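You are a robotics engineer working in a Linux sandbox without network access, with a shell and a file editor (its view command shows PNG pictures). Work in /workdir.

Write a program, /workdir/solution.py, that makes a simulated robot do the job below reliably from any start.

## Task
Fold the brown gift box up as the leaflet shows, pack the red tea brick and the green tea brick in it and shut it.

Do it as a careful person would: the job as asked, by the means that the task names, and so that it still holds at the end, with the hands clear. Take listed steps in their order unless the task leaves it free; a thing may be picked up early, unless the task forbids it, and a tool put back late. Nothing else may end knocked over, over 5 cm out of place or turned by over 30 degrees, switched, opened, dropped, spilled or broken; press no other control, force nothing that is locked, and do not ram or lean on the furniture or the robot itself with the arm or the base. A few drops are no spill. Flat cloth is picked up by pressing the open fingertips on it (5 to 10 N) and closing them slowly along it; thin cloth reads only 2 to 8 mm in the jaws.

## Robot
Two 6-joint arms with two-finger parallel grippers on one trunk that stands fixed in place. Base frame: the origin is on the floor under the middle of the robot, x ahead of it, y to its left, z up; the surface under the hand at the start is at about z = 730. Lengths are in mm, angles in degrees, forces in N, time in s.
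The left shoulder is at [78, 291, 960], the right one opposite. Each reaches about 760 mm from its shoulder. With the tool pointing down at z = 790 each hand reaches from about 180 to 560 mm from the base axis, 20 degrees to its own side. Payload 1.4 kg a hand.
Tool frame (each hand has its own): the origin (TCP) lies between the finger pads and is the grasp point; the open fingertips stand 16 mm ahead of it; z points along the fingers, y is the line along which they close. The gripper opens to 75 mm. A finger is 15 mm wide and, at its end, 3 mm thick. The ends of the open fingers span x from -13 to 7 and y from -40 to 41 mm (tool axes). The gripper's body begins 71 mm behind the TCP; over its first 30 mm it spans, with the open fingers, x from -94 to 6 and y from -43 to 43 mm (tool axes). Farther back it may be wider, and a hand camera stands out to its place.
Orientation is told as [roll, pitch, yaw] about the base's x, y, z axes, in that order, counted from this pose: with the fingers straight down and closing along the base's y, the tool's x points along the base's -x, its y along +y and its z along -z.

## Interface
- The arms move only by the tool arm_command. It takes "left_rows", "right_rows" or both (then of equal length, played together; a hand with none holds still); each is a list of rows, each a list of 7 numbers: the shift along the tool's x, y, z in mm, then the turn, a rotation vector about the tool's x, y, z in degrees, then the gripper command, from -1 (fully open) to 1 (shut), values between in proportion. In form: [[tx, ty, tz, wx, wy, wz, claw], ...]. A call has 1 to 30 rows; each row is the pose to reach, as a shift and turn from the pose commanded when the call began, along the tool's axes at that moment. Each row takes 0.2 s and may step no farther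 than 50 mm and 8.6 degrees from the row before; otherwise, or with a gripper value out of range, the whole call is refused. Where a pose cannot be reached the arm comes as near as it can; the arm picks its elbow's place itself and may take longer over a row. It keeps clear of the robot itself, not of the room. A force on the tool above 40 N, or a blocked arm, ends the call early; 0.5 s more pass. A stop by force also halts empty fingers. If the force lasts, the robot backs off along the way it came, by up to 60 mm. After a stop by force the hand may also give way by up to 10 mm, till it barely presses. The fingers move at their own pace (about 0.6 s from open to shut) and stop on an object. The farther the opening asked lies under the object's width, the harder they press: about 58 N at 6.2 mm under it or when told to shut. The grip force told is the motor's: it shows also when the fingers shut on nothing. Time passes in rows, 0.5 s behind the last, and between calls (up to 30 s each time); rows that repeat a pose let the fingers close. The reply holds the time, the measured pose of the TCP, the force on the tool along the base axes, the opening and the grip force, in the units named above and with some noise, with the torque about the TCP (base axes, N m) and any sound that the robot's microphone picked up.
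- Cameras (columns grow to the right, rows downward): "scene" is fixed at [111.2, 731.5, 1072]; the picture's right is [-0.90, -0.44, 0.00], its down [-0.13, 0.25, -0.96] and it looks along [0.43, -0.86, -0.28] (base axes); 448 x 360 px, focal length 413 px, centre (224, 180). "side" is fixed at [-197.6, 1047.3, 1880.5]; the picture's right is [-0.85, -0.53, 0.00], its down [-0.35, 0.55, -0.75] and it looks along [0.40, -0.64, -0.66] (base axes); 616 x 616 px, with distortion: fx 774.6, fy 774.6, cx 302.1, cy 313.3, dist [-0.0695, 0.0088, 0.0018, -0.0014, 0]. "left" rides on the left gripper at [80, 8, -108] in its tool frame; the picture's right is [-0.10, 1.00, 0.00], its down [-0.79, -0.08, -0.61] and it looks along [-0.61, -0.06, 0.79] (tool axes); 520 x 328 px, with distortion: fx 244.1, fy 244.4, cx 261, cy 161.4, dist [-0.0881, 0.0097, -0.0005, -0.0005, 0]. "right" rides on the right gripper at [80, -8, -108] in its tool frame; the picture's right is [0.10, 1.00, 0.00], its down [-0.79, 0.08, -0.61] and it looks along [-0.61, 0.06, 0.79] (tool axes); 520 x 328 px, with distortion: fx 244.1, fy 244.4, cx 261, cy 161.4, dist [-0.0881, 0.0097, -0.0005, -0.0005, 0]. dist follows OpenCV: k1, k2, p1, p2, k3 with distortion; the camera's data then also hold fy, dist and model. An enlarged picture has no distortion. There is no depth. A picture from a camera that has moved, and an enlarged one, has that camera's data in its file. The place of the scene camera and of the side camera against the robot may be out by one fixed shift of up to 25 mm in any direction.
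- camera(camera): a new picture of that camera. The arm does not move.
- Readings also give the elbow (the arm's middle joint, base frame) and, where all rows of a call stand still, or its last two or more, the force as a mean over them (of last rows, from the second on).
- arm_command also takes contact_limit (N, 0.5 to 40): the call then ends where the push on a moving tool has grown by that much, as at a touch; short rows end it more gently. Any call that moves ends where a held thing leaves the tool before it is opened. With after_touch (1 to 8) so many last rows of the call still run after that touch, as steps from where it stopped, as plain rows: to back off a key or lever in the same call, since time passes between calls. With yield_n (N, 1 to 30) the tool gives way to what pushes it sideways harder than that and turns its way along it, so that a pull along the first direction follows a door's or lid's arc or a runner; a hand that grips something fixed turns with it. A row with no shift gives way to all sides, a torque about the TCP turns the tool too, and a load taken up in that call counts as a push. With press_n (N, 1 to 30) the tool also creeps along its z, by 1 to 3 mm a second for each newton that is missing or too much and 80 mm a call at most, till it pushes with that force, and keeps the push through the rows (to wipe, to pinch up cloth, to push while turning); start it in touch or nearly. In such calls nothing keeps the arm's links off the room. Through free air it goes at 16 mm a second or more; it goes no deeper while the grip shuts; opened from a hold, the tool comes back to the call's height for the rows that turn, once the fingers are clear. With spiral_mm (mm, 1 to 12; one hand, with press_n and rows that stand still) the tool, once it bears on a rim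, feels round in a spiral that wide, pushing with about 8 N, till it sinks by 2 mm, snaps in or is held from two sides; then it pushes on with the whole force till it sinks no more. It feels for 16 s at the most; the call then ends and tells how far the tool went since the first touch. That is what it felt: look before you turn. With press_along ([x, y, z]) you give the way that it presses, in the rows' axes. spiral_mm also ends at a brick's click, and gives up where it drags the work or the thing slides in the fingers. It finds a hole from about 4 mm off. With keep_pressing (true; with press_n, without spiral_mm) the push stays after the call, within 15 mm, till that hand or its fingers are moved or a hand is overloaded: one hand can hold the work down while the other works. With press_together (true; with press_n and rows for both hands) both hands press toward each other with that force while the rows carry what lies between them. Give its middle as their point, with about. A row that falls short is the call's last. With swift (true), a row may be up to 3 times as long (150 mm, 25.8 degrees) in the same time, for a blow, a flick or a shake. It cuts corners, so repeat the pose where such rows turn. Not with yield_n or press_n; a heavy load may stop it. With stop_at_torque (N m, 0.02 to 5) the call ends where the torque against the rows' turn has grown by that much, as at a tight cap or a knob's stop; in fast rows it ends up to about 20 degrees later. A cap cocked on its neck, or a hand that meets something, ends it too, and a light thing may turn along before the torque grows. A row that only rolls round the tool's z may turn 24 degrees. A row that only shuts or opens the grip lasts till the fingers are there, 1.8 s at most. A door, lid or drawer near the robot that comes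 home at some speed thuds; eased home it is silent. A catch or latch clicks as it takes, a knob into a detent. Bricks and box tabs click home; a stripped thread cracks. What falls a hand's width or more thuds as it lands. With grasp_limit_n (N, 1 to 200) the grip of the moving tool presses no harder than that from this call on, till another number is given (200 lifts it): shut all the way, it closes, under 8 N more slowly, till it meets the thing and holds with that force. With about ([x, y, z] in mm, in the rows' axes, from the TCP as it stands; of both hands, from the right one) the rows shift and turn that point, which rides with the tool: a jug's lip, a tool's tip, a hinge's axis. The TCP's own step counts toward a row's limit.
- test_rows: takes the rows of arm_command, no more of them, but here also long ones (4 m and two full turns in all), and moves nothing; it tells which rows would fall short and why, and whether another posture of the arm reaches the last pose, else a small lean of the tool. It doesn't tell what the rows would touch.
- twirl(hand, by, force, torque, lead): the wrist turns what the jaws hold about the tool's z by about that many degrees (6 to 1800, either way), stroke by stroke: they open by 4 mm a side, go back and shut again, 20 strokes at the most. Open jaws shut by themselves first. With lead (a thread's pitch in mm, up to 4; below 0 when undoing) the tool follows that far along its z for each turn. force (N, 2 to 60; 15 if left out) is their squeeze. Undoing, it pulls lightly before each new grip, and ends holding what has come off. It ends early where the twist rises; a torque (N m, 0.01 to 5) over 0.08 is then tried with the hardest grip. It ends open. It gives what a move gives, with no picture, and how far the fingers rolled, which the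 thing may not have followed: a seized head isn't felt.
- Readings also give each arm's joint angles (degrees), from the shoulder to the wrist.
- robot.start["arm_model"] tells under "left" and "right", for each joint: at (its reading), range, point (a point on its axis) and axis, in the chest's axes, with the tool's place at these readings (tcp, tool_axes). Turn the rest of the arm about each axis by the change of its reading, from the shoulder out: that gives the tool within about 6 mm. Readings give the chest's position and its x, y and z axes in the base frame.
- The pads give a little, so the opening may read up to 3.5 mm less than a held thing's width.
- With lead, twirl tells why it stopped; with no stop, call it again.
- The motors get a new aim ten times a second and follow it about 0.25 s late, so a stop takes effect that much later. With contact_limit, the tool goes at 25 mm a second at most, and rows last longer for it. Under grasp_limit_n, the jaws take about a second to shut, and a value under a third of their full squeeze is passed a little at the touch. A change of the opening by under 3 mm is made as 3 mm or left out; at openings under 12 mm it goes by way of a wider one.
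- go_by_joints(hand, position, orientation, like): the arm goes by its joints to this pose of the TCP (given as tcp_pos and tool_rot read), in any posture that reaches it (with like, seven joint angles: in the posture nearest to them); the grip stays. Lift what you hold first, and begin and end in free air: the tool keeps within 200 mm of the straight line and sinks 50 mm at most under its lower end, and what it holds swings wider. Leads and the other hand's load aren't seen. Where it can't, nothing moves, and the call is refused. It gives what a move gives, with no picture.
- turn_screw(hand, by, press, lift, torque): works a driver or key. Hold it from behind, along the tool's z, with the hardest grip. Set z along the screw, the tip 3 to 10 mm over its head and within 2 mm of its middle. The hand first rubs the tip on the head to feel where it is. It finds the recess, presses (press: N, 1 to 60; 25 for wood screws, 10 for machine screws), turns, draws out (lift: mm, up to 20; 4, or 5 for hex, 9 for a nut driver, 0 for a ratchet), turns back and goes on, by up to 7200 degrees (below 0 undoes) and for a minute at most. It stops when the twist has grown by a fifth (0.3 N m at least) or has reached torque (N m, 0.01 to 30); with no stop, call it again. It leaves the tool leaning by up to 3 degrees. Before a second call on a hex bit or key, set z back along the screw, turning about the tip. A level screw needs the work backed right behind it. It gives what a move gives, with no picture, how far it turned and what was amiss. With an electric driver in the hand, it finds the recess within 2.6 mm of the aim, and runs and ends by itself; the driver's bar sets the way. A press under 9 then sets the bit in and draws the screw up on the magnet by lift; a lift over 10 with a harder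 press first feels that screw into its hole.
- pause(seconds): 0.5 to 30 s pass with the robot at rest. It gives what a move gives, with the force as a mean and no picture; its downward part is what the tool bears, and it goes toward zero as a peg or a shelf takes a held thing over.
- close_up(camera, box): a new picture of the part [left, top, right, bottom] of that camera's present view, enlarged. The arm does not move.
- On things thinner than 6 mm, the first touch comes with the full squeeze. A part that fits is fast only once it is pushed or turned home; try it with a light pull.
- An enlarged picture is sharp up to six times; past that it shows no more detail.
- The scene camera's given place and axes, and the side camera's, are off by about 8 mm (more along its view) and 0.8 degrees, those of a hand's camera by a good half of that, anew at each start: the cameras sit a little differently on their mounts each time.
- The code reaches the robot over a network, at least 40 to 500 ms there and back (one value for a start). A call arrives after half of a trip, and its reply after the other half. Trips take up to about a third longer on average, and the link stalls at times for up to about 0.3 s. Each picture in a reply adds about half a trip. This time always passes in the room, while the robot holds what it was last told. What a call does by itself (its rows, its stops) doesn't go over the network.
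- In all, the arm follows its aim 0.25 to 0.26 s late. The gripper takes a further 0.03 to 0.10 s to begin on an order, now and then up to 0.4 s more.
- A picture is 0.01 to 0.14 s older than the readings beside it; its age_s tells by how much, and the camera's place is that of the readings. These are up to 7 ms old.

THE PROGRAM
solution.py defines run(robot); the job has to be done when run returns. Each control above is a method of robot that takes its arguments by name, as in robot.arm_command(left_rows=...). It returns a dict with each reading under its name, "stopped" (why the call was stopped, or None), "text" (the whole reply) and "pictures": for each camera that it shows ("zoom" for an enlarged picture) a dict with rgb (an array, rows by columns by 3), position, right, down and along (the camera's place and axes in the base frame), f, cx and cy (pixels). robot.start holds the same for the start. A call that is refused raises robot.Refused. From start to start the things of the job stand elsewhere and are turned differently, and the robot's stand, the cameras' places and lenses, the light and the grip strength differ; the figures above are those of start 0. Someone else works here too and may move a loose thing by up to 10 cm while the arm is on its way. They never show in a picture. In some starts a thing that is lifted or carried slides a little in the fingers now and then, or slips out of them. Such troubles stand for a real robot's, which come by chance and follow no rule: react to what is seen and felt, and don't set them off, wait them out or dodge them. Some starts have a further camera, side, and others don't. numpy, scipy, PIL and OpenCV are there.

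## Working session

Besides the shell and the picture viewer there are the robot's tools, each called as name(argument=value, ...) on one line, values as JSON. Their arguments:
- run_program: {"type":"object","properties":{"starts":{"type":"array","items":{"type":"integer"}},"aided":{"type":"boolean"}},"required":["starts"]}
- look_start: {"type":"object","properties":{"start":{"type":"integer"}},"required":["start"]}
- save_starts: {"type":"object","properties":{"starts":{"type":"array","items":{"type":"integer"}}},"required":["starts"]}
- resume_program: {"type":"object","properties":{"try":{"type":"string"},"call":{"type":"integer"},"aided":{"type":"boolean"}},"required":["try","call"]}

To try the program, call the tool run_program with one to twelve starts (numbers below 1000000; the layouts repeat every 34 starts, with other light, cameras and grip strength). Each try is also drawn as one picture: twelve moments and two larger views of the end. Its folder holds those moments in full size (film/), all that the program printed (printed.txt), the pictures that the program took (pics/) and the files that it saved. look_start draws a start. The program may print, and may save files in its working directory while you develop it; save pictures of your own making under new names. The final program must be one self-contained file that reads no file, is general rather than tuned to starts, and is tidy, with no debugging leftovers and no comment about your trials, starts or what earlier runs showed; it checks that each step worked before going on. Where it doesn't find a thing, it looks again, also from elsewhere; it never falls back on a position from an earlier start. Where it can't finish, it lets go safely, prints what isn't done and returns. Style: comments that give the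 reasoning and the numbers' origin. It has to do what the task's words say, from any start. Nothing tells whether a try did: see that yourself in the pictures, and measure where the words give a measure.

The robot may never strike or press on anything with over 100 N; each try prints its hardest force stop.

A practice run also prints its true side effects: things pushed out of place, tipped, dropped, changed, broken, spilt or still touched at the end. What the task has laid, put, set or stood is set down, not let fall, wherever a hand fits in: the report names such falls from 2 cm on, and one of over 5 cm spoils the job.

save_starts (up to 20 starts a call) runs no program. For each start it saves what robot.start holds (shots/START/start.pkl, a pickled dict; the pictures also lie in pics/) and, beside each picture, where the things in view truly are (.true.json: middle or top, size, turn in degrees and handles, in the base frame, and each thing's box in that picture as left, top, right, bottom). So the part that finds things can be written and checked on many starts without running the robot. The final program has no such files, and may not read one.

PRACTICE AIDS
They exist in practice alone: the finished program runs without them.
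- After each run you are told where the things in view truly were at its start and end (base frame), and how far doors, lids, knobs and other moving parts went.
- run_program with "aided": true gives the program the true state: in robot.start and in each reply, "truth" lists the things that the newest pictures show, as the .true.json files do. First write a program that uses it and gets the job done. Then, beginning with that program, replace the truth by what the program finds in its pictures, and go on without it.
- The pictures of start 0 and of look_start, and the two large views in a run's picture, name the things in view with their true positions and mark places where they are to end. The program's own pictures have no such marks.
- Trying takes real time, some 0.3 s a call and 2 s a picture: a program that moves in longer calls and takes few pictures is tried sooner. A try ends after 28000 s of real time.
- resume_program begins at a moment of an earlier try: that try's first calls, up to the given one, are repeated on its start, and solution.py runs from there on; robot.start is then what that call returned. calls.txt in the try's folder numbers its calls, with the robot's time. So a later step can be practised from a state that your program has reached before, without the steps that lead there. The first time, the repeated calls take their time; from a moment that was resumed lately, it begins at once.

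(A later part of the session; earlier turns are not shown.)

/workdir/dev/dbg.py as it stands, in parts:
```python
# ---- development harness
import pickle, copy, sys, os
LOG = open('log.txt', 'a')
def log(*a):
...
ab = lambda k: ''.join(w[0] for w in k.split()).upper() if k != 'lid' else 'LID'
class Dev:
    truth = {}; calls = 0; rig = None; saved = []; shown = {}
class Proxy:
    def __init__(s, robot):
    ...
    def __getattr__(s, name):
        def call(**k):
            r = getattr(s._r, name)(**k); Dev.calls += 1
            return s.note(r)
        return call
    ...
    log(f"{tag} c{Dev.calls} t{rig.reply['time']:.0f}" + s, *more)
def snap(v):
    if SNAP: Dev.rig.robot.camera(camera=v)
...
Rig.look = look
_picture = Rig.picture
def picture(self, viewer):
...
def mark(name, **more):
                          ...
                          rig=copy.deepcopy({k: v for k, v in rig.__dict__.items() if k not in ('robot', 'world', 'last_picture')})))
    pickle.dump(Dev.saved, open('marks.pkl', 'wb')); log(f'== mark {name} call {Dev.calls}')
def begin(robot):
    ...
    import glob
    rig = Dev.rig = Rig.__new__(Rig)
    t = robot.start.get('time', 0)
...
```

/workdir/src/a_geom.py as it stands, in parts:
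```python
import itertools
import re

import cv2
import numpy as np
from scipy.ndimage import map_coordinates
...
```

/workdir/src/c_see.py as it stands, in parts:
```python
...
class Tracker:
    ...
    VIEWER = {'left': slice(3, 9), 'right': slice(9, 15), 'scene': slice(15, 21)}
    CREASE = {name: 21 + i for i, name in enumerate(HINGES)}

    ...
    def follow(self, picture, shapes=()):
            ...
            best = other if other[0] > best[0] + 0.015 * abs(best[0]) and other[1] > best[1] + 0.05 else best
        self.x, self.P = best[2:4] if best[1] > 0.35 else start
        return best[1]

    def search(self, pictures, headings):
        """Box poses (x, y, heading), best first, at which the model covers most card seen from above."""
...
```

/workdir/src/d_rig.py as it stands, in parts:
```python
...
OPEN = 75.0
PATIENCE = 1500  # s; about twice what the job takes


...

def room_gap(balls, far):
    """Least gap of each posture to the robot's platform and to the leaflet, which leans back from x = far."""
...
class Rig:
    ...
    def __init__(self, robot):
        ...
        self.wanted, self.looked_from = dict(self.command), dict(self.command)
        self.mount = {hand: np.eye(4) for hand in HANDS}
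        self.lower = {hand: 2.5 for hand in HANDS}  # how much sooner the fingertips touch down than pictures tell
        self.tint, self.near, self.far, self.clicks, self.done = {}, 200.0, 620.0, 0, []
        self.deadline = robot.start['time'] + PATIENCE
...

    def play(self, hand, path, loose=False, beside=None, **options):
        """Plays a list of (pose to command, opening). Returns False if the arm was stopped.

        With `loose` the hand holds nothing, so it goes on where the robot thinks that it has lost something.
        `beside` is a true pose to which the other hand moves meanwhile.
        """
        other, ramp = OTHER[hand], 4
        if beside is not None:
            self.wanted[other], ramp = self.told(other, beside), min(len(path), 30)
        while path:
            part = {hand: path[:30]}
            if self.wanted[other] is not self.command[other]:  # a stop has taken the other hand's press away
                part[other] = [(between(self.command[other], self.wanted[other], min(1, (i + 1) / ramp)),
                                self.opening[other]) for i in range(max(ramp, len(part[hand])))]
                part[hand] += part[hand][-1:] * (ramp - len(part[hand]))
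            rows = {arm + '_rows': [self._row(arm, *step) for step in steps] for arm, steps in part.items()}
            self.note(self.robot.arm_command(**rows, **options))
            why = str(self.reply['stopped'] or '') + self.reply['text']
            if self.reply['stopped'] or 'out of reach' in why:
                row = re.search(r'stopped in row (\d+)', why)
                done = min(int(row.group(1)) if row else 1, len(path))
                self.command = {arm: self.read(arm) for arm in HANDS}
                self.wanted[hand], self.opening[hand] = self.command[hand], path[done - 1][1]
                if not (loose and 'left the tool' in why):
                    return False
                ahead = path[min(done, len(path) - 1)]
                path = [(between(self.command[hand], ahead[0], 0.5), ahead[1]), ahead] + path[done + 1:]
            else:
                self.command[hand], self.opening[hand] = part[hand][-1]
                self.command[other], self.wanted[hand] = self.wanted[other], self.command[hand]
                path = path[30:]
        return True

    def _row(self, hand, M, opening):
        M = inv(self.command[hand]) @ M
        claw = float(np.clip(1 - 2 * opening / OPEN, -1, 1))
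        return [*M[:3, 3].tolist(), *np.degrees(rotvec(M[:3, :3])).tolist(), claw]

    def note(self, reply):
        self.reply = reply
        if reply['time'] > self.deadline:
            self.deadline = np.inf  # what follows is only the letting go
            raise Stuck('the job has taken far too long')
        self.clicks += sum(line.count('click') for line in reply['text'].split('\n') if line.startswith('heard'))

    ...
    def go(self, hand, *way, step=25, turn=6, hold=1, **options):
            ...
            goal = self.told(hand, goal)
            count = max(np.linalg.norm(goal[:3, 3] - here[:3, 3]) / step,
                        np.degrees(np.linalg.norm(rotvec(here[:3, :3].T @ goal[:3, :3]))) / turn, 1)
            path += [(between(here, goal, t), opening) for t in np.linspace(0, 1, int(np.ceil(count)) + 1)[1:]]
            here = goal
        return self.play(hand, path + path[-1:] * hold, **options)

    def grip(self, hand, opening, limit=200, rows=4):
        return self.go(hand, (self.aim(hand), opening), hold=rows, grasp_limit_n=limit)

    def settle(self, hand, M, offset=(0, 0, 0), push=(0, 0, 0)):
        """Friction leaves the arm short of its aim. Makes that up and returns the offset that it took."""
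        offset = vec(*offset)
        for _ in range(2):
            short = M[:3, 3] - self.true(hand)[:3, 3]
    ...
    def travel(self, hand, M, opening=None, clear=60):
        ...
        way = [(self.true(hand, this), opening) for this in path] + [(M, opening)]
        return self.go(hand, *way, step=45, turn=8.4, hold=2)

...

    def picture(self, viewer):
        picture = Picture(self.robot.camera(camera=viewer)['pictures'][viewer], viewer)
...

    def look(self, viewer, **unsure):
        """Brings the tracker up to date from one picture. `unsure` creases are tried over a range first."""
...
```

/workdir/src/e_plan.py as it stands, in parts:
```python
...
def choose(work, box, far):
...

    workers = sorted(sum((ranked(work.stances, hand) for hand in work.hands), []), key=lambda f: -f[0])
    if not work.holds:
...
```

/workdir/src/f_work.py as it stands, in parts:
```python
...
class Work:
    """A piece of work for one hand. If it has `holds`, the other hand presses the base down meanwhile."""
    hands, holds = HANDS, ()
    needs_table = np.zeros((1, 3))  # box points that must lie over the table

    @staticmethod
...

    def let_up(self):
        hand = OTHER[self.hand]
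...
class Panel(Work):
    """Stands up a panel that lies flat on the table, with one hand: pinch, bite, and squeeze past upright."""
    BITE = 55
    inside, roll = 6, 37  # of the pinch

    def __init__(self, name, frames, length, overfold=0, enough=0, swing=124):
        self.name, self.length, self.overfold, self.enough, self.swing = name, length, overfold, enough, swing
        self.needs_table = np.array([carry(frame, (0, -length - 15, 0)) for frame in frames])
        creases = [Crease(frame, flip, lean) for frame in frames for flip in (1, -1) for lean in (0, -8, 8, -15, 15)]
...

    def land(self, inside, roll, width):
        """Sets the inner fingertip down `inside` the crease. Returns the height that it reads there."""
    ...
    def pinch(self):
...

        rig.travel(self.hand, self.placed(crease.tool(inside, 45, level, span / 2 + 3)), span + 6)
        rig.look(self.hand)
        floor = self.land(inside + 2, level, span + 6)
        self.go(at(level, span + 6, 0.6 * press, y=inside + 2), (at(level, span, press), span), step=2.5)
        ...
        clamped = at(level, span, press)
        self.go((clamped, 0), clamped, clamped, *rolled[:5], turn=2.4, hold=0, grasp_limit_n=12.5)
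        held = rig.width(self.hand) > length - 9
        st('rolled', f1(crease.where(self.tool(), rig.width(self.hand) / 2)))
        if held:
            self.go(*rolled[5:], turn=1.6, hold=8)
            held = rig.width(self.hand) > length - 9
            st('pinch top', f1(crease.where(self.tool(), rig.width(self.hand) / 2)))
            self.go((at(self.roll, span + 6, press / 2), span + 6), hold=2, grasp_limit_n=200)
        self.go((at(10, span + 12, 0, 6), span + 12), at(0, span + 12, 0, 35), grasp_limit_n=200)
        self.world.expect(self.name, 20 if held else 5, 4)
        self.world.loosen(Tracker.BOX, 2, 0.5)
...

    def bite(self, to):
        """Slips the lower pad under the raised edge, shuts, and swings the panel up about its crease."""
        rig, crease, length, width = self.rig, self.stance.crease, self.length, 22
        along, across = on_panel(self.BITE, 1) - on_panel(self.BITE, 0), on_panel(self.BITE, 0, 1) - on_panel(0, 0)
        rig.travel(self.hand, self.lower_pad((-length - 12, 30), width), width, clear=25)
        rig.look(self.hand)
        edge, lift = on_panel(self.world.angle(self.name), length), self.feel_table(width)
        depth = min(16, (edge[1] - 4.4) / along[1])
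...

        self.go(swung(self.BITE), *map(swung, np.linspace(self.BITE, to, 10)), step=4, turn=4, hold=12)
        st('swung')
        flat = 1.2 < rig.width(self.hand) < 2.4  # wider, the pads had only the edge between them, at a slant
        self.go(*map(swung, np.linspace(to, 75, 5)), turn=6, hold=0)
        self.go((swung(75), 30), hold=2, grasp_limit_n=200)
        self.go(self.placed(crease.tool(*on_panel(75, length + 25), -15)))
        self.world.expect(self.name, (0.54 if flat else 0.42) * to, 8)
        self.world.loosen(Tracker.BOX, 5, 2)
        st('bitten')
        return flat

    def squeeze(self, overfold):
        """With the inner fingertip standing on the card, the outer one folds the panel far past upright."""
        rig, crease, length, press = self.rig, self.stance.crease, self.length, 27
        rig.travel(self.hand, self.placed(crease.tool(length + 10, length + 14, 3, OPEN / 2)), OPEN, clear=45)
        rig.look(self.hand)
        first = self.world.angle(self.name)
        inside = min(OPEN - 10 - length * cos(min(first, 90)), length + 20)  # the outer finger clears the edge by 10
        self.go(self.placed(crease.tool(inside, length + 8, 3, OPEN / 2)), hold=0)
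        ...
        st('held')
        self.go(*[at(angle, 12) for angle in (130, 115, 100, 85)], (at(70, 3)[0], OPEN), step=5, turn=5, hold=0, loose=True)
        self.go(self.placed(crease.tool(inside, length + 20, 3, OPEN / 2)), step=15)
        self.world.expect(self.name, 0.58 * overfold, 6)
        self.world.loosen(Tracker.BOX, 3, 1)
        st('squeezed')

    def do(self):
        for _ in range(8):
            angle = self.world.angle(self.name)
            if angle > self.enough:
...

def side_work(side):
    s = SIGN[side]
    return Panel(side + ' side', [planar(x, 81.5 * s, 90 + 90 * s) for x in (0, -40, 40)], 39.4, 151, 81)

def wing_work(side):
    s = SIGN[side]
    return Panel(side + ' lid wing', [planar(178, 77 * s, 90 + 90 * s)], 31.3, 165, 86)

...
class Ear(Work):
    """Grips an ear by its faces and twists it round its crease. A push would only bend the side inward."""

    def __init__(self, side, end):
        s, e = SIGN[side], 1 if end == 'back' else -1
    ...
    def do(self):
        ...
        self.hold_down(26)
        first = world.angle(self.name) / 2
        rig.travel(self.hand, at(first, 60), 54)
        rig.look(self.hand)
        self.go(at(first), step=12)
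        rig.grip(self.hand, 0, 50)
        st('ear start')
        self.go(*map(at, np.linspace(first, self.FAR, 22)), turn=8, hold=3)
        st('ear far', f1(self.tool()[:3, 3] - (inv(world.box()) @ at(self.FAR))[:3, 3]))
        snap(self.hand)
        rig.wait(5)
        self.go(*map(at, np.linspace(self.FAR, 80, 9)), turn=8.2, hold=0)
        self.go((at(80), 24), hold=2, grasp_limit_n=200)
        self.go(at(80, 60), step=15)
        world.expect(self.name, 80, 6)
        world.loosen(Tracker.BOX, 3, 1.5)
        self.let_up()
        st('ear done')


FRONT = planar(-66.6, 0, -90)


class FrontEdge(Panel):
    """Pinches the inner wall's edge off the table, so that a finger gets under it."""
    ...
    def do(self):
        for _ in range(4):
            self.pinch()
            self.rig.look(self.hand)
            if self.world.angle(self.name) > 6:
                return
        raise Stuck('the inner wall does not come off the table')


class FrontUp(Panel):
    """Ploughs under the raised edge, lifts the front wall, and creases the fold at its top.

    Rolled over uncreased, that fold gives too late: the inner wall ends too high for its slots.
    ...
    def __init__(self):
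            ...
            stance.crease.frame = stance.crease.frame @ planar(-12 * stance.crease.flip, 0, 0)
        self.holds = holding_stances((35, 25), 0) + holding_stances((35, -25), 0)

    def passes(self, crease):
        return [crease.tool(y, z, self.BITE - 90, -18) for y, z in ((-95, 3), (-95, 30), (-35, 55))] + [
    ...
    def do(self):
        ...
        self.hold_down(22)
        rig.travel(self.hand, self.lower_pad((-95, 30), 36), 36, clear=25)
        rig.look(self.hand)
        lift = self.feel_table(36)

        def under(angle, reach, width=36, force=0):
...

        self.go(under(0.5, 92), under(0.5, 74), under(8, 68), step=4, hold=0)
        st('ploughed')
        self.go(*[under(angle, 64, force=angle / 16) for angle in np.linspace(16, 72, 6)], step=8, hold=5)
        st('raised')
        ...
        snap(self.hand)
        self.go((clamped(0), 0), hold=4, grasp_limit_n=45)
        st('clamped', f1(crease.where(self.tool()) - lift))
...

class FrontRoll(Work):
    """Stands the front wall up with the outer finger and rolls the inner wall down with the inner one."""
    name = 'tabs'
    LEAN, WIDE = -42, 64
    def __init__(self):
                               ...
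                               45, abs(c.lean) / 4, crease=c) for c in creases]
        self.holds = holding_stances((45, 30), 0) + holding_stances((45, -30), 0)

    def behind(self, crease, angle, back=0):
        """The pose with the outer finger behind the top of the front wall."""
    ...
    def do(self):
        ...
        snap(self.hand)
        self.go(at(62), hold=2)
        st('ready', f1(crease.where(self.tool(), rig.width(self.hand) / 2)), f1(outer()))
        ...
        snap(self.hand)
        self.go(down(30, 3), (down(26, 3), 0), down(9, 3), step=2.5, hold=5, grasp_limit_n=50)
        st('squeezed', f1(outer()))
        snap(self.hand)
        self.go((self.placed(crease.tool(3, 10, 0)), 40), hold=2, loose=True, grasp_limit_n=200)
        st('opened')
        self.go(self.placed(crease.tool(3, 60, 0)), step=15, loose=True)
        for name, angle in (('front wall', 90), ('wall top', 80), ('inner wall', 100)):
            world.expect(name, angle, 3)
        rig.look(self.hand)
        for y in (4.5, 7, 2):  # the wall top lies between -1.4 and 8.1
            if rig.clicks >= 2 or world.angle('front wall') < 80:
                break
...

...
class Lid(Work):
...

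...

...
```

```bash
cd /workdir; cat > /tmp/e.py <<'E'
exec(open('/workdir/dev/sub.py').read())
sub('src/a_geom.py','import itertools\nimport re\n','import itertools\nimport re\nfrom collections import Counter\nfrom contextlib import suppress\n')
# ---- seeing ears
sub('src/c_see.py','    def search(self','''    def rim_shows(self, picture, ear, angle):
        """How well (0 to 1) the picture has edges where the ear's rim would be, and at how many points it can tell."""
        camera, frames = self.camera(picture), self.frames(**{ear: angle})
        frame, eye = frames.pop(ear), camera[:3, 3]
        free = (RIM_PANEL == NAMES.index(ear)) & (abs(RIM[:, :2]) > (66, 86)).all(1)
        P = carry(frame, RIM[free] + CARD / 2 * Z)
        uv, depth = picture.project(camera, P)
        seen = picture.shows(uv, depth) & (cast(frames, eye, P - eye) > 0.98)
        along = picture.project(camera, P + np.cross(Z, RIM_OUT[free]) @ frame[:3, :3].T)[0] - uv
        across = sample(picture.light, uv[:, None] + np.arange(-4, 5)[:, None] * unit(along[:, ::-1] * (1, -1))[:, None])
        steps = abs(across[:, 2:] - across[:, :-2]).max(1)
        return np.minimum(4 * steps, 1)[seen].sum() / max(seen.sum(), 10), seen.sum()

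    def check_ears(self, picture):
        """A folded ear stands before other card, so it is told by its edges rather than by the outline."""
        for side, (end, hidden_from) in itertools.product(HANDS, (('front', 60), ('back', 35))):
            ear = f'{side} {end} ear'
            if self.angle(side + ' side') < 75 or self.angle(end + ' wall') > hidden_from:
                continue
            choices = np.arange(-18, 100, 3.0)
            shows, points = np.array([self.rim_shows(picture, ear, angle) for angle in choices]).T
            near = abs(choices - self.angle(ear)) < 8
            if points[near].min() >= 12 and shows[near].max() < 0.6 and shows.max() > 0.8:
                self.expect(ear, choices[shows.argmax()], 4)

    def search(self''')
# ---- rig
sub('src/d_rig.py','''PATIENCE = 1500  # s; about twice what the job takes
''','''PATIENCE = 3000  # s; about twice what the job takes
''')
sub('src/d_rig.py','''def room_gap(''','''class Again(Exception):
    """A piece of work has gone wrong: the hands back off, look, and plan it anew."""


def rows_between(here, goal, step, turn):
    """Poses from here to goal, at most `step` mm and `turn` degrees apart."""
    count = max(np.linalg.norm(goal[:3, 3] - here[:3, 3]) / step,
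                np.degrees(np.linalg.norm(rotvec(here[:3, :3].T @ goal[:3, :3]))) / turn, 1)
    return [between(here, goal, t) for t in np.linspace(0, 1, int(np.ceil(count)) + 1)[1:]]


def room_gap(''')
cut('src/d_rig.py','    def play(self','    def _row(self','''    def play(self, hand, path, loose=False, beside=None, **options):
        """Plays a list of (pose to command, opening).

        With `loose` the hand holds nothing, so it goes on where the robot thinks that it has lost something.
        `beside` is a true pose to which the other hand moves meanwhile.
        """
        other, ramp, left = OTHER[hand], 5, len(path)
        if beside is not None:
            self.wanted[other], ramp = self.told(other, beside), min(len(path), 30)
        while path:
            part = {hand: path[:30]}
            if self.wanted[other] is not self.command[other]:  # also after a stop, which takes its press away
                part[other] = [(between(self.command[other], self.wanted[other], min(1, (i + 1) / ramp)),
                                self.opening[other]) for i in range(max(ramp, len(part[hand])))]
                part[hand] += part[hand][-1:] * (ramp - len(part[hand]))
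            rows = {arm + '_rows': [self._row(arm, *step) for step in steps] for arm, steps in part.items()}
            try:
                self.note(self.robot.arm_command(**rows, **options))
            except self.robot.Refused as refusal:
                raise Again(str(refusal))
            why = re.search(r'(?:stopped in|as the arm can:) row (\\d+).*', self.reply['text'])
            if not (why or self.reply['stopped']):
                self.command[hand], self.opening[hand] = part[hand][-1]
                self.command[other], self.wanted[hand] = self.wanted[other], self.command[hand]
                path, left = path[30:], min(left, len(path) - 30)
                continue
            done = min(int(why[1]) if why else 1, len(path))
            why = why[0] if why else str(self.reply['stopped'])
            self.command = {arm: self.read(arm) for arm in HANDS}
            self.wanted[hand], self.opening[hand] = self.command[hand], path[done - 1][1]
            short = re.search(r'short by ([\\d.]+) mm and ([\\d.]+) deg', why)
            if not (short and max(map(float, short.groups())) < 6 or loose and 'left the tool' in why):
                self.wanted = dict(self.command)
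                raise Again(why)
            left = min(left - 1, len(path) - done)
            path = path[len(path) - max(left, 0 if short else 1):] if left >= 0 else []
            if path:
                path = [(M, path[0][1]) for M in rows_between(self.command[hand], path[0][0], 12, 6)] + path[1:]

''')
cut('src/d_rig.py',"        if reply['time'] > self.deadline","        self.clicks +=")
cut('src/d_rig.py',"            count = max(np.linalg.norm(goal","            here = goal","            path += [(M, opening) for M in rows_between(here, goal, step, turn)]\n")
sub('src/d_rig.py',"        return self.play(hand, path + path","        self.play(hand, path + path")
sub('src/d_rig.py',"        return self.go(hand, (self.aim(hand), opening), hold=rows, grasp_limit_n=limit)\n",'''        self.go(hand, (self.aim(hand), opening), hold=rows, grasp_limit_n=limit)

    def has_card(self, hand):
        """The pads give, so one layer of card reads about 2 mm; more, and it lies at a slant."""
        return 1.0 < self.width(hand) < 4.5
''')
sub('src/d_rig.py',"        return self.go(hand, *way, step=45","        self.go(hand, *way, step=45")
sub('src/d_rig.py','''    def picture(self''','''    def back_off(self, hand):
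        """Lets go and draws the hand back along its fingers, where nothing can be in their way."""
        here = self.true(hand)
        if here[2, 3] < TABLE + 150:
            opening = min(self.width(hand) + 14, OPEN) if self.width(hand) > 1 else 0
            with suppress(Again):
                self.go(hand, (here, opening), hold=3, loose=True, grasp_limit_n=200)
            with suppress(Again):
                self.go(hand, shifted(here, 10 * Z - 55 * here[:3, 2]), step=10, loose=True)

    def picture(self''')
cut('src/d_rig.py','    def look(self',None,'''    def look(self, viewer, shapes=()):
        """Brings the tracker up to date from one picture; `shapes` are other crease angles that the box may have."""
        picture, was = self.picture(viewer), self.world.box()
        met = self.world.follow(picture, shapes)
        moved = inv(was) @ self.world.box()
        if met <= Tracker.LOST or np.linalg.norm(moved[:2, 3]) > 25 or abs(heading(moved)) > 12:
            raise Again('the box is not where it was')
        self.world.check_ears(picture)
        return met
''')
sub('src/c_see.py',"best[1] > 0.35 else","best[1] > self.LOST else")
sub('src/c_see.py',"    CREASE = {","    LOST = 0.35  # a picture that meets less of the model's outline shows something else\n    CREASE = {")

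# ---- works
f='src/f_work.py'
sub(f,'''    hands, holds = HANDS, ()
''','''    hands, holds = HANDS, ()
    shapes = ()  # the crease angles that it may leave, done or not
''')
sub(f,'''    def let_up(self):''','''    def grip_card(self, force):
        self.rig.grip(self.hand, 0, force)
        st('gripped')
        if not self.rig.has_card(self.hand):
            raise Again('the jaws have missed the card')

    def let_up(self):''')
sub(f,'''        self.needs_table = np.array([carry(frame''','''        self.shapes = [{name: angle} for angle in range(0, 105, 6)]
        self.needs_table = np.array([carry(frame''')
sub(f,'''    BITE = 55
    inside, roll = 6, 37  # of the pinch
''','''    BITE, BITE_WIDTH = 55, 22
    inside, roll = 6, 37  # of the pinch
''')
cut(f,'''        rig.travel(self.hand, self.placed(crease.tool(inside, 45, level''','        floor = self.land(inside + 2')
sub(f,'''    def land(self''','''    def approach(self, step):
        """Goes to where the step begins, and looks."""
        rig, crease, length = self.rig, self.stance.crease, self.length
        if step == self.pinch:
            width = self.inside + length + 6
            rig.travel(self.hand, self.placed(crease.tool(self.inside, 45, -2, width / 2)), width, clear=40)
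        elif step == self.bite:
            rig.travel(self.hand, self.lower_pad((-length - 12, 30), self.BITE_WIDTH), self.BITE_WIDTH, clear=25)
        else:
            rig.travel(self.hand, self.placed(crease.tool(length + 10, length + 14, 3, OPEN / 2)), OPEN, clear=45)
        rig.look(self.hand, self.shapes)

    def land(self''')
sub(f,"20 if held else 5, 4)","17 if held else 4, 4)")
sub(f,'''        self.go((clamped, 0), clamped, clamped, *rolled[:5], turn=2.4, hold=0, grasp_limit_n=12.5)
        held = rig.width(self.hand) > length - 9
        st('rolled', f1(crease.where(self.tool(), rig.width(self.hand) / 2)))
        if held:
            self.go(*rolled[5:], turn=1.6, hold=8)
            held = rig.width(self.hand) > length - 9
            st('pinch top', f1(crease.where(self.tool(), rig.width(self.hand) / 2)))
            self.go((at(self.roll, span + 6, press / 2), span + 6), hold=2, grasp_limit_n=200)
        self.go((at(10, span + 12, 0, 6), span + 12), at(0, span + 12, 0, 35), grasp_limit_n=200)
''','''        held = False
        with suppress(Again):  # a panel that pops out of the jaws ends the call
            self.go((clamped, 0), clamped, clamped, *rolled[:5], turn=2.4, hold=0, grasp_limit_n=12.5)
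            st('rolled', f1(crease.where(self.tool(), rig.width(self.hand) / 2)))
            if rig.width(self.hand) > length - 9:
                self.go(*rolled[5:], turn=1.6, hold=8)
                held = rig.width(self.hand) > length - 9
                st('pinch top', f1(crease.where(self.tool(), rig.width(self.hand) / 2)))
        if held:
            self.go((at(self.roll, span + 6, press / 2), span + 6), hold=2, loose=True, grasp_limit_n=200)
        else:
            self.go(shifted(rig.true(self.hand), 14 * Z), loose=True)
        self.go((at(10, span + 12, 0, 6 if held else 20), span + 12), at(0, span + 12, 0, 35), loose=True, grasp_limit_n=200)
''')
sub(f,"    def bite(self, to):","    def bite(self):")
sub(f,"rig, crease, length, width = self.rig, self.stance.crease, self.length, 22","rig, crease, length, width, to = self.rig, self.stance.crease, self.length, self.BITE_WIDTH, self.swing")
cut(f,"        rig.travel(self.hand, self.lower_pad((-length - 12, 30), width)","        edge, lift = on_panel")
sub(f,'''        self.go(swung(self.BITE), *map(swung, np.linspace(self.BITE, to, 10)), step=4, turn=4, hold=12)
        st('swung')
        flat = 1.2 < rig.width(self.hand) < 2.4  # wider, the pads had only the edge between them, at a slant
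        self.go(*map(swung, np.linspace(to, 75, 5)), turn=6, hold=0)
        self.go((swung(75), 30), hold=2, grasp_limit_n=200)
        self.go(self.placed(crease.tool(*on_panel(75, length + 25), -15)))
        self.world.expect(self.name, (0.54 if flat else 0.42) * to, 8)
        self.world.loosen(Tracker.BOX, 5, 2)
        st('bitten')
        return flat

    def squeeze(self, overfold):''','''        if rig.width(self.hand) < 1:
            self.go((self.lower_pad(before + (-2, 5), width), width), step=5, grasp_limit_n=200)
            self.world.expect(self.name, self.world.angle(self.name) - 6, 5)
            return
        self.world.loosen(Tracker.BOX, 5, 2)
        self.go(swung(self.BITE), *map(swung, np.linspace(self.BITE, to, 10)), step=4, turn=4, hold=12)
        st('swung')
        flat = 1.2 < rig.width(self.hand) < 2.4  # wider, the pads had only the edge between them, at a slant
        self.world.expect(self.name, (0.54 if flat else 0.42) * to, 8)
        self.go(*map(swung, np.linspace(to, 75, 5)), (swung(75), 30), swung(75), swung(75),
                self.placed(crease.tool(*on_panel(75, length + 25), -15)), loose=True, grasp_limit_n=200)
        st('bitten')

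    def squeeze(self):''')
sub(f,"rig, crease, length, press = self.rig, self.stance.crease, self.length, 27\n","rig, crease, length, overfold, press = self.rig, self.stance.crease, self.length, self.overfold, 27\n")
cut(f,"        rig.travel(self.hand, self.placed(crease.tool(length + 10, length + 14, 3, OPEN / 2)), OPEN, clear=45)\n        rig.look(self.hand)\n","        first = self.world.angle(self.name)\n        inside")
sub(f,'''        self.go(*[at(angle, 12) for angle in (130, 115, 100, 85)], (at(70, 3)[0], OPEN), step=5, turn=5, hold=0, loose=True)
        self.go(self.placed(crease.tool(inside, length + 20, 3, OPEN / 2)), step=15)
        self.world.expect(self.name, 0.58 * overfold, 6)
''','''        self.world.expect(self.name, 0.57 * overfold, 6)
        for ear in (name for name in HINGES if PANELS[name][0] == self.name):
            self.world.expect(ear, -11, 3)  # a side folded so far wedges its ears backward
        self.go(*[at(angle, 12) for angle in (130, 115, 100, 85)], (at(70, 3)[0], OPEN), step=5, turn=5, hold=0, loose=True)
        self.go(self.placed(crease.tool(inside, length + 20, 3, OPEN / 2)), step=15, hold=0, loose=True)
''')
cut(f,'''    def do(self):
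        for _ in range(8):''','\n\ndef side_work','''    def next_step(self, enough, doubt=0):
        angle = self.world.angle(self.name)
        if angle > enough:
            return None
        return self.pinch if self.length * sin(min(angle, 90)) < 6 else self.bite if angle < 56 + doubt else self.squeeze

    def do(self):
        """The angle shows best from where the next step begins, so each step is chosen again from there."""
        enough = self.enough
        for _ in range(12):
            step = self.next_step(enough)
            self.approach(step)
            if step in (self.next_step(enough, doubt) for doubt in (-4, 4)):
                if step is None:
                    return
                step()
                enough -= 2 * (step == self.squeeze)  # each further squeeze gains less than a picture errs
        raise Again(f'the {self.name} does not stay up')
''')
sub(f,"39.4, 151, 81)","39.4, 151, 84)")
sub(f,"31.3, 165, 86)","31.3, 165, 88)")
# ear
sub(f,'''        first = world.angle(self.name) / 2
        rig.travel(self.hand, at(first, 60), 54)
        rig.look(self.hand)
        self.go(at(first), step=12)
        rig.grip(self.hand, 0, 50)
        st('ear start')
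''','''        first = max(world.angle(self.name), 0) / 2
        rig.travel(self.hand, at(first, 60), 54)
        rig.look(self.hand)
        self.go(at(first), step=12)
        self.grip_card(50)
''')
sub(f,'''        snap(self.hand)
        rig.wait(5)
        self.go(*map(at, np.linspace(self.FAR, 80, 9)), turn=8.2, hold=0)
        self.go((at(80), 24), hold=2, grasp_limit_n=200)
        self.go(at(80, 60), step=15)
        world.expect(self.name, 80, 6)
        world.loosen(Tracker.BOX, 3, 1.5)
        self.let_up()
        st('ear done')
''','''        rig.wait(5)
        if not rig.has_card(self.hand):
            raise Again('the ear has slipped out')
        world.expect(self.name, 80, 4)
        world.loosen(Tracker.BOX, 3, 1.5)
        self.go(*map(at, np.linspace(self.FAR, 80, 9)), (at(80), 24), at(80), at(80), at(80, 60),
                step=15, turn=8.2, loose=True, grasp_limit_n=200)
        rig.look(self.hand)
        self.let_up()
        st('ear done')
        if world.angle(self.name) < self.IN:
            raise Again('the ear has sprung back')
''')
sub(f,'''A push would only bend the side inward."""
''','''A push would only bend the side inward."""
    IN = 62  # from this angle on, the rising wall pushes the ear farther in rather than jamming on it
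''')
# front edge
cut(f,'''        for _ in range(4):
            self.pinch()''','\n\nclass FrontUp','''        for _ in range(4):
            self.approach(self.pinch)
            if self.pinch():
                return
        raise Again('the inner wall does not come off the table')
''')
sub(f,'''        self.holds = holding_stances((35, 25), 0) + holding_stances((35, -25), 0)
''','''        self.holds = holding_stances((35, 25), 0) + holding_stances((35, -25), 0)
        self.shapes = front_shapes((0, 14, 30, 45), (0, 25, 54), (0, 14))
''')
sub(f,'''class FrontEdge(''','''def front_shapes(*angles):
    return [dict(zip(('front wall', 'wall top', 'inner wall'), shape)) for shape in itertools.product(*angles)]


class FrontEdge(''')
sub(f,'''        rig.travel(self.hand, self.lower_pad((-95, 30), 36), 36, clear=25)
        rig.look(self.hand)
        lift = self.feel_table(36)
''','''        rig.travel(self.hand, self.lower_pad((-105, 30), 36), 36, clear=25)
        rig.look(self.hand, self.shapes)
        y, z = carry(inv(FRONT) @ panel_frames(world.angles())['inner wall'], (-149.7, 0, 0))[1:]
        if z < 2.5:
            rig.done.remove('inner wall')
            raise Again('the inner wall lies flat')
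        first = max(np.degrees(np.arctan2(z - 14, -y)), 0.5)  # where the lower finger passes under the edge
        lift = self.feel_table(36)
''')
sub(f,'''        self.go(under(0.5, 92), under(0.5, 74), under(8, 68), step=4, hold=0)
''','''        self.go(under(0.5, 92), under(first, 92), under(first, 74), under(first + 8, 68), step=4, hold=0)
''')
sub(f,"np.linspace(16, 72, 6)], step=8","np.linspace(min(first + 16, 72), 72, 6)], step=8")
sub(f,'''        snap(self.hand)
        self.go((clamped(0), 0)''','''        self.go((clamped(0), 0)''')
cut(f,'''        snap(self.hand)
        self.go(clamped(-12, 4), hold=0)''','\n\nclass FrontRoll','''        for name, angle in front_shapes([14], [54], [14])[0].items():
            world.expect(name, angle, 6)
        self.go(clamped(-12, 4), (clamped(-12, 4), 36), clamped(-12, 4),
                *[self.placed(crease.tool(*tip)) for tip in ((-34, 25, -5), (-30, 80, 0))], step=12, loose=True, grasp_limit_n=200)
        rig.look(self.hand, self.shapes)
        self.let_up()
        st('front up')
        if world.angle('wall top') + world.angle('inner wall') < 40:
            raise Again('the fold at the top of the front wall is not creased')
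''')
sub(f,'''        self.holds = holding_stances((45, 30), 0) + holding_stances((45, -30), 0)
''','''        self.holds = holding_stances((45, 30), 0) + holding_stances((45, -30), 0)
        self.shapes = front_shapes([90], [81], [99]) + front_shapes((14, 30, 45, 60), (35, 55), (14, 40, 65))
''')
sub(f,'''        rig.look(self.hand)
        felt = self.touch''','''        rig.look(self.hand, self.shapes)
        clicks = rig.clicks
        felt = self.touch''')
sub(f,'''        snap(self.hand)
        self.go(at(62)''','''        self.go(at(62)''')
sub(f,'''        snap(self.hand)
        self.go(down(30, 3)''','''        self.go(down(30, 3)''')
sub(f,'''        snap(self.hand)
        self.go((self.placed(crease.tool(3, 10, 0))''','''        self.go((self.placed(crease.tool(3, 10, 0))''')
sub(f,'''        for name, angle in (('front wall', 90), ('wall top', 80), ('inner wall', 100)):
            world.expect(name, angle, 3)
        rig.look(self.hand)
''','''        for name, angle in self.shapes[0].items():
            world.expect(name, angle, 3)
        rig.look(self.hand, self.shapes)
''')
sub(f,"rig.clicks >= 2 or","rig.clicks >= clicks + 2 or")
sub(f,"raise Stuck('the front wall does not lock')","raise Again('the front wall does not lock')")
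# back
sub(f,'''        self.wall = self.world.angle('back wall')
        self.turn = self.wall + self.world.angle('lid')
        self.rig.travel(self.hand, self.placed(shifted(self.behind(self.stance.crease, self.turn, 45), 25 * Z)), 0, clear=25)
        self.rig.look(self.hand)
''','''        self.note_angles()
        self.rig.travel(self.hand, self.placed(shifted(self.behind(self.stance.crease, self.turn, 45), 25 * Z)), 0, clear=25)
        self.rig.look(self.hand, self.shapes)
        self.note_angles()
''')
sub(f,'''    def get_behind(self):''','''    def note_angles(self):
        self.wall = self.world.angle('back wall')
        self.turn = self.wall + self.world.angle('lid')

    def get_behind(self):''')
sub(f,'''    name = 'back wall'

''','''    name = 'back wall'
    shapes = [{'back wall': wall, 'lid': lid} for wall in (0, 10, 20, 32, 43) for lid in (0, 8, 25, 45)]

''')
cut(f,'''    def do(self):
        rig, world, crease = self.rig, self.world, self.stance.crease
        self.hold_down(15)''','\n\nclass Shut','''    def lift(self):
        rig, crease = self.rig, self.stance.crease
        self.wall = self.turn = 0
        rig.travel(self.hand, self.placed(self.on_flap(crease, 0, 55)), 34)
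        rig.look(self.hand)
        self.go(self.placed(self.on_flap(crease, 0)), step=12)
        self.grip_card(45)
        self.go(*[self.placed(self.on_flap(crease, turn), 1.5 * Z) for turn in np.linspace(5, 42, 8)], step=12, hold=10)
        st('lifted')
        *lowering, low = (self.placed(self.on_flap(crease, turn)) for turn in (32, 22, 14))
        self.go(*lowering, low, (low, 34), low, low, self.placed(self.on_flap(crease, 14, 60)), loose=True, grasp_limit_n=200)
        self.world.expect('back wall', 10, 4)
        self.world.expect('lid', 4, 3)
        st('let go')

    def do(self):
        rig, world, crease = self.rig, self.world, self.stance.crease
        self.hold_down(15)
        self.note_angles()
        if self.turn < 9:
            self.lift()
        self.get_behind()
        if self.turn < 7:
            raise Again('the lid still lies flat')
        self.go(*map(self.pushing, np.linspace(self.turn, 114, 18)), step=14, hold=6)
        st('stands')
        self.go(*map(self.pushing, np.linspace(112, 55, 8)), self.placed(self.behind(crease, 55, 40)), hold=0)
        world.expect('back wall', 43, 5)
        world.expect('lid', 8, 4)
        rig.look(self.hand, self.shapes)
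        self.let_up()
        st('back up')
        if world.angle('back wall') < 30:  # an ear has stood in its way
            rig.done -= {side + ' back ear' for side in HANDS}
            raise Again('the back wall has not come upright')
''')
sub(f,"rig.done.remove('inner wall')","rig.done.discard('inner wall')")
sub('src/d_rig.py',"200.0, 620.0, 0, []","200.0, 620.0, 0, set()")
# shut
sub(f,'''how far from the flap's crease it bears, its opening
''','''how far from the flap's crease it bears, its opening
    shapes = [{'back wall': wall, 'lid': lid, 'lid flap': flap} for wall, lid, flap in (
        (87, 93, 85), (86, 89, 89), (86, 84, 94), (43, 8, 56), (48, 25, 58), (52, 44, 60), (52, 58, 62))]
''')
sub(f,"-2.3 + 2 * folded)","-2.3 + 5.3 * folded)")
cut(f,"        for turn, flap, forward in ((156, 70, 6)",'\n\nclass Handle','''        for turn, flap, forward in ((156, 70, 6), (158, 85, 7), (159, 96, 8), (160, 106, 8), (165, 107, 8), (169.5, 105, 8)):
            rig.go(front, pushing(turn, flap), step=2, hold=2, beside=pin(forward))
            note(f'turn{turn}')
        over = world.box() @ self.astride(flap_side, 44, -30)
        rig.go(front, shifted(loaded(front, over, -2 * Z), offset), step=2, turn=2, hold=2, beside=pin(4))
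        note('released')
        self.go(self.placed(self.on_ridge(10)), step=3, hold=0)
        self.go(self.placed(self.on_ridge(70, 110)))
        for name, angle in self.shapes[0].items():
            world.expect(name, angle, 2)
        for _ in range(3):
            down = world.box() @ self.astride(flap_side, 43, 3)
            rig.go(front, *[shifted(loaded(front, down, -force * Z), offset) for force in (3, 10)], step=3, turn=3, hold=10)
            note('pressed')
            rig.go(front, shifted(down, 15 * Z), step=4, hold=0)
            rig.go(front, shifted(down, world.box()[:3, :3] @ (-70, 0, 80)), hold=10)
            world.loosen(Tracker.BOX, 5, 2)
            rig.look(front, self.shapes)
            self.note_angles()
            st('shut', self.turn)
            if self.turn > 176:
                return
            if self.turn < 160:  # the flap is not in
                break
            rig.go(front, world.box() @ self.astride(flap_side, 75, 3))
        raise Again('the lid does not stay shut')
''')
sub(f,'''    """Slides the box over the table by one of its standing sides."""
''','''    """Slides the box over the table by one of its standing sides."""
    name = 'moving the box'
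''')
cut(f,'''        rig.grip(self.hand, 0, 45)
        st('handle')''',None,'''        self.grip_card(45)
        held = inv(world.box()) @ rig.true(self.hand)
        try:
            self.go(*[box @ grasp for box in way], step=14, turn=4, hold=2)
        finally:
            box = rig.true(self.hand) @ inv(held)
            world.x[Tracker.BOX] = *box[:2, 3], heading(box)
            world.loosen(Tracker.BOX, 5, 2)
        here = rig.true(self.hand)
        self.go((here, 30), here, here, self.placed(above), step=15, loose=True, grasp_limit_n=200)
        rig.look(self.hand)
        st('moved')
''')
# bricks
f='src/g_pack.py'
cut(f,"        def holding():","\n\ndef brick_way",'''        def holding():
            return abs(rig.width(hand) - BRICK[1]) < 6

        def set_down(place):
            goal = place @ held
            rig.go(hand, shifted(goal, (rig.aim(hand)[2, 3] - goal[2, 3]) * Z), shifted(goal, 8 * Z), step=10, hold=0)
            rig.go(hand, shifted(goal, -3 * Z), step=3, hold=2)
            st('set down')
            rig.bricks[colour] = place if holding() else None

        rig.bricks[colour] = None
        try:
            if holding():
                rig.go(hand, *(way[1:-1] @ held), step=25, turn=8)
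            if holding():
                set_down(arrive(way[-1]))
        except Again as trouble:
            log('  brick trouble', trouble)
            if holding():  # it is taken back the way it came
                nearest = np.linalg.norm((way[:-1] @ held - rig.true(hand))[:, :2, 3], axis=1).argmin()
                rig.go(hand, *(way[max(nearest, 1):0:-1] @ held), step=20, turn=8)
                set_down(seen)
                raise
        here = rig.true(hand)
        rig.go(hand, (here, 60), here, here, shifted(here, 70 * Z), loose=True, grasp_limit_n=200)
        if rig.bricks[colour] is not None:
            return
        log('  lost the brick')
        rig.bricks[colour] = see_brick(rig, [rig.picture(hand)], colour)
    raise Stuck(f'the {colour} brick cannot be carried')
''')
sub(f,'''def bring_brick(rig, colour, plan):
    """Carries a brick along the way that plan(brick) gives with the grasp, and sets it down at its end."""''','''def bring_brick(rig, colour, plan, arrive=lambda place: place):
    """Carries a brick along the way that plan(brick) gives with the grasp, and sets it down at arrive(its end)."""''')
cut(f,"def park(rig","class Pack(",'''class Park(Work):
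    """Sets a brick aside, so that the box can be turned and the hands can lean beside it."""

    def __init__(self, colour):
        self.name, self.colour, self.hands, self.stances = f'room where the {colour} brick lay', colour, (BRICK_HAND[colour],), ()

    def plan(self, brick):
        rig, found = self.rig, []
        goal = planar(np.clip(400, rig.near + 60, rig.far - 60), 440 * SIGN[self.hand], 20 * SIGN[self.hand], TABLE)
        for start, end in itertools.product((brick, brick @ HALF_TURN), (goal, goal @ HALF_TURN)):
            way = brick_way(start, [], end, lambda x, y: 14)[0]
            turn = abs(wrap(heading(end) - heading(start)))
            found += [(margins(self.hand, grasp, way[::3], rig.far)[0].min() - turn / 90, grasp, way) for grasp in GRASPS]
        return max(found, key=lambda option: option[0])[1:]

    def do(self):
        bring_brick(self.rig, self.colour, self.plan)


''')
sub(f,"            bring_brick(rig, self.colour, self.plan)\n            rig.look","            bring_brick(rig, self.colour, self.plan, self.arrive)\n            rig.look")
sub(f,'''    def do(self):
        rig, world = self.rig, self.world
        for _ in range(3):''','''    def arrive(self, place):
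        """Into the box the brick goes by a fresh look."""
        in_box = inv(self.world.box()) @ place
        self.rig.look(self.hand)
        return self.world.box() @ in_box

    def do(self):
        rig, world = self.rig, self.world
        for _ in range(3):''')
sub('src/e_plan.py','''    workers = sorted(''','''    if not work.stances:  # it does not depend on where the box lies
        return 15, work.hands[0], None, None
    workers = sorted(''')
open('/workdir/src/h_job.py','w').write('''

# ---------------------------------------------------------------- the job
LOOKOUTS = (290, 190, 980), (290, 330, 960), (360, 140, 980)


def overlook(rig, headings, shapes=()):
    """Finds the box from high above, with all three cameras. Returns their pictures."""
    for x, y, z in LOOKOUTS:
        for hand in HANDS:
            rig.travel(hand, tool_at((x, y * SIGN[hand], z), rot(Z, -15 * SIGN[hand]) @ DOWN), OPEN)
        for hand in HANDS:
            if rig.mount[hand] is None:
                rig.mount[hand], score = rig.calibrate(hand)
                log('cal', hand, '%.2f' % score, f1(rig.mount[hand][:3, 3]))
        pictures = [rig.picture(viewer) for viewer in ('scene', *HANDS)]
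        met = rig.world.find(pictures, headings)
        if shapes:
            met = np.mean([rig.world.follow(picture, shapes) for picture in pictures])
        st('overlook', f'{met:.2f}', f1(rig.world.x[:3]), *[f'{ab(n)}={a:.0f}' for n, a in rig.world.angles().items() if abs(a) > 2])
        if met > 0.5:
            for picture in pictures[1:]:
                rig.world.check_ears(picture)
            return pictures
    raise Stuck('the box is not in sight')


def survey(rig):
    """Finds the blank and the bricks. The blank lies on the table and clear of the leaflet, which tells the room."""
    rig.world.x[:2] = 420, 0
    pictures = overlook(rig, range(0, 360, 8))
    corners = carry(rig.world.box(), box_corners({}))
    rig.near, rig.far = corners[:, 0].min(), corners[:, 0].max() + 10
    rig.bricks = {colour: see_brick(rig, pictures, colour) for colour in BRICK_HAND}
    st('found', round(rig.near), round(rig.far))


def move_box(rig, handle, goal):
    for _ in range(3):
        whole = way_to(rig, goal)
        hand, stance, way = handle.plan(whole, rig.far)
        log('move', hand, len(way), f0(goal[:2, 3]), round(heading(goal)))
        if len(way) < 2:
            return
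        rig.rest(OTHER[hand])
        handle.start(rig, hand, stance, None)
        handle.do(way)
        if len(way) == len(whole):
            return


def still_to_do(rig, steps):
    """The steps with their unfinished works. An ear that has been knocked back is folded again."""
    for side, (end, wall) in itertools.product(HANDS, (('front', 'tabs'), ('back', 'back wall'))):
        if wall not in rig.done and rig.world.angle(f'{side} {end} ear') < Ear.IN:
            rig.done.discard(f'{side} {end} ear')
    return [left for left in ([work for work in step if work.name not in rig.done] for step in steps) if left]


def work_through(rig, all_steps):
    """Does the steps in their order; within a step, whichever work the arms reach best comes first."""
    failures, failed, moves = Counter(), None, 0
    while rig.reply['time'] < rig.deadline:
        work = failed
        try:
            if failed:
                for hand in failed.hand, OTHER[failed.hand]:
                    rig.back_off(hand)
                overlook(rig, heading(rig.world.box()) + np.arange(-64, 65, 8), failed.shapes)
                failed = None
                mark('recovered')
            steps, box = still_to_do(rig, all_steps), rig.world.box()
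            if not steps:
                return
            (margin, hand, stance, hold), work = max(
                ((choose(work, box, rig.far), work) for work in steps[0]),
                key=lambda found: found[0][0] - 99 * (not on_table(found[1], box, rig.near)))
            sides = [side for side in HANDS if side + ' side' in rig.done]
            if sides and moves < 3 and (margin < ENOUGH or not on_table(work, box, rig.near)):
                work, moves = Handle(sides), moves + 1
                move_box(rig, work, best_station(rig, steps))
                mark('moved')
                continue
            log('WORK', work.name, hand, round(margin))
            if margin < -5:
                raise Stuck(f'the {work.name} is out of reach')
            work.start(rig, hand, stance, hold)
            for arm in HANDS:
                rig.rest(arm)
            work.do()
            rig.done.add(work.name)
            moves = 0
            mark(work.name)
        except Again as trouble:
            st('AGAIN', work.name, str(trouble)[:90])
            failed, moves = work, 0
            failures[work.name] += 1
            if failures[work.name] > 4:
                raise Stuck(f'{work.name}: {trouble}')
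            for stance in (work.stance, work.hold):  # another way to stand may do better
                if stance:
                    stance.cost += 1.5
    raise Stuck('the job has taken far too long')


def job():
    """The leaflet's steps, with the bricks set aside first and packed before the lid is shut."""
    return [[Park(colour) for colour in BRICK_HAND], [side_work(side) for side in HANDS],
            [Ear(side, 'front') for side in HANDS], [FrontEdge()], [FrontUp()], [FrontRoll()],
            [Ear(side, 'back') for side in HANDS], [wing_work(side) for side in HANDS] + [flap_work()],
            [BackUp()], [Pack(colour) for colour in BRICK_HAND], [Shut()]]


def run(robot):
    rig, steps = Rig(robot), job()
    rig, at = begin(robot)
    try:
        if not at:
            survey(rig)
        work_through(rig, steps)
    except (Stuck, Again) as trouble:
        log('STUCK', trouble)
        for hand in HANDS:
            rig.back_off(hand)
        print(f'Stopped: {trouble}. Not done:', ', '.join(work.name for step in still_to_do(rig, steps) for work in step))
    for hand in HANDS:
        with suppress(Again):
            rig.rest(hand)
    st('END')
''')
sub('src/d_rig.py',"self.mount = {hand: np.eye(4) for hand in HANDS}","self.mount = dict.fromkeys(HANDS)")
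sub('src/f_work.py',"    hands, holds = HANDS, ()\n","    hands, holds, hand, stance, hold = HANDS, (), HANDS[0], None, None\n")
E
python3 /tmp/e.py && sed -n '/def play/,/def _row/p' src/d_rig.py | tail -22
```

```text
            except self.robot.Refused as refusal:
                raise Again(str(refusal))
            why = re.search(r'(?:stopped in|as the arm can:) row (\d+).*', self.reply['text'])
            if not (why or self.reply['stopped']):
                self.command[hand], self.opening[hand] = part[hand][-1]
                self.command[other], self.wanted[hand] = self.wanted[other], self.command[hand]
                path, left = path[30:], min(left, len(path) - 30)
                continue
            done = min(int(why[1]) if why else 1, len(path))
            why = why[0] if why else str(self.reply['stopped'])
            self.command = {arm: self.read(arm) for arm in HANDS}
            self.wanted[hand], self.opening[hand] = self.command[hand], path[done - 1][1]
            short = re.search(r'short by ([\d.]+) mm and ([\d.]+) deg', why)
            if not (short and max(map(float, short.groups())) < 6 or loose and 'left the tool' in why):
                self.wanted = dict(self.command)
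                raise Again(why)
            left = min(left - 1, len(path) - done)
            path = path[len(path) - max(left, 0 if short else 1):] if left >= 0 else []
            if path:
                path = [(M, path[0][1]) for M in rows_between(self.command[hand], path[0][0], 12, 6)] + path[1:]

    def _row(self, hand, M, opening):
```

```bash
cd /workdir; cat > /tmp/e.py <<'E'
exec(open('/workdir/dev/sub.py').read())
f='src/d_rig.py'
sub(f,"other, ramp, left = OTHER[hand], 5, len(path)","other, ramp, stops = OTHER[hand], 5, 0")
sub(f,"                path, left = path[30:], min(left, len(path) - 30)\n","                path = path[30:]\n")
sub(f,"            done = min(int(why[1]) if why else 1, len(path))\n","            done, stops = min(int(why[1]) if why else 1, len(path)), stops + 1\n")
cut(f,"            if not (short and max(","    def _row(",'''            if stops > 6 or not (short and max(map(float, short.groups())) < 6 or loose and 'left the tool' in why):
                self.wanted = dict(self.command)
                raise Again(why)
            if short and done == len(path):
                return
            goal, opening = path[min(done, len(path) - 1)]
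            path = [(M, opening) for M in rows_between(self.command[hand], goal, 12, 6)] + path[done + 1:]

''')
f='src/h_job.py'
sub(f,'''    rig, at = begin(robot)
    try:
        if not at:
            survey(rig)
''','''    try:
        survey(rig)
''')
f='dev/dbg.py'
cut(f,"def snap(v):","_picture = Rig.picture",'''def snap(v): Dev.rig.robot.camera(camera=v)
_look = Rig.look
def look(self, viewer, *a, **k):
    w = self.world; tr = Dev.truth; met = -1
    try:
        met = _look(self, viewer, *a, **k)
    finally:
        off = ''.join(f" {ab(n)}={w.angle(n):.0f}/{tr[n]['now']:.0f}" for n in HINGES if n in tr and abs(w.angle(n) - tr[n]['now']) > 4)
        log(f"  look {viewer} c{Dev.calls} met{met:.2f} box{f1(w.x[:3])} err{f1(w.x[Tracker.VIEWER[viewer]])}{off}")
    return met
Rig.look = look
''')
sub(f,"import pickle, copy, sys, os\n","import pickle, copy, sys, os, time, resource\nWALL = float(open('/workdir/dev/wall.txt').read())\n")
sub(f,'''        def call(**k):
''','''        def call(**k):
            if time.time() > WALL: log('WALL', Dev.calls); raise OutOfTime()
''')
sub(f,"class Proxy:","class OutOfTime(Exception): pass\nclass Proxy:")
sub(f,"log(f'== mark {name} call {Dev.calls}')","log(f'== mark {name} call {Dev.calls} t{rig.reply[\"time\"]:.0f} wall{time.time() - T0:.0f} cpu{time.process_time():.0f} mb{resource.getrusage(0).ru_maxrss >> 10}')")
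sub(f,"class Dev:","T0 = time.time()\nclass Dev:")
sub(f,"rig = Dev.rig = Rig.__new__(Rig)","rig = Dev.rig = _Rig.__new__(_Rig)")
open('/workdir/'+f,'a').write('''
_run, _Rig = run, Rig
def run(robot):
    global Rig, survey
    rig, at = begin(robot)
    Rig = lambda robot: rig
    if at:
        survey = lambda rig: None; rig.done = set(rig.done); rig.deadline = robot.start['time'] + PATIENCE
    try: _run(robot)
    except OutOfTime: pass
''')
E
python3 /tmp/e.py; cat > dev/mk.sh <<'E'
# usage: mk.sh MINUTES  (wall-clock limit of the next run, from now)
cd /workdir; echo $(( $(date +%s) + 60 * ${1:-45} )) > dev/wall.txt; cat src/[a-h]_*.py dev/dbg.py > solution.py; python3 -m py_compile solution.py
E
bash dev/mk.sh; python3 -m pyflakes solution.py 2>&1 | head; python3 - <<'E'
import pickle
L=pickle.load(open('/workdir/dev/layouts.pkl','rb')); print(type(L), len(L)); k=L[0]; print(type(k), [ (a, type(b)) for a,b in k.items()] if isinstance(k,dict) else [type(b) for b in k])
E
```

```text
python3.13: No module named pyflakes
<class 'list'> 34
<class 'dict'> [('B', <class 'numpy.ndarray'>), ('near', <class 'numpy.float64'>), ('far', <class 'numpy.float64'>), ('bricks', <class 'dict'>)]
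```

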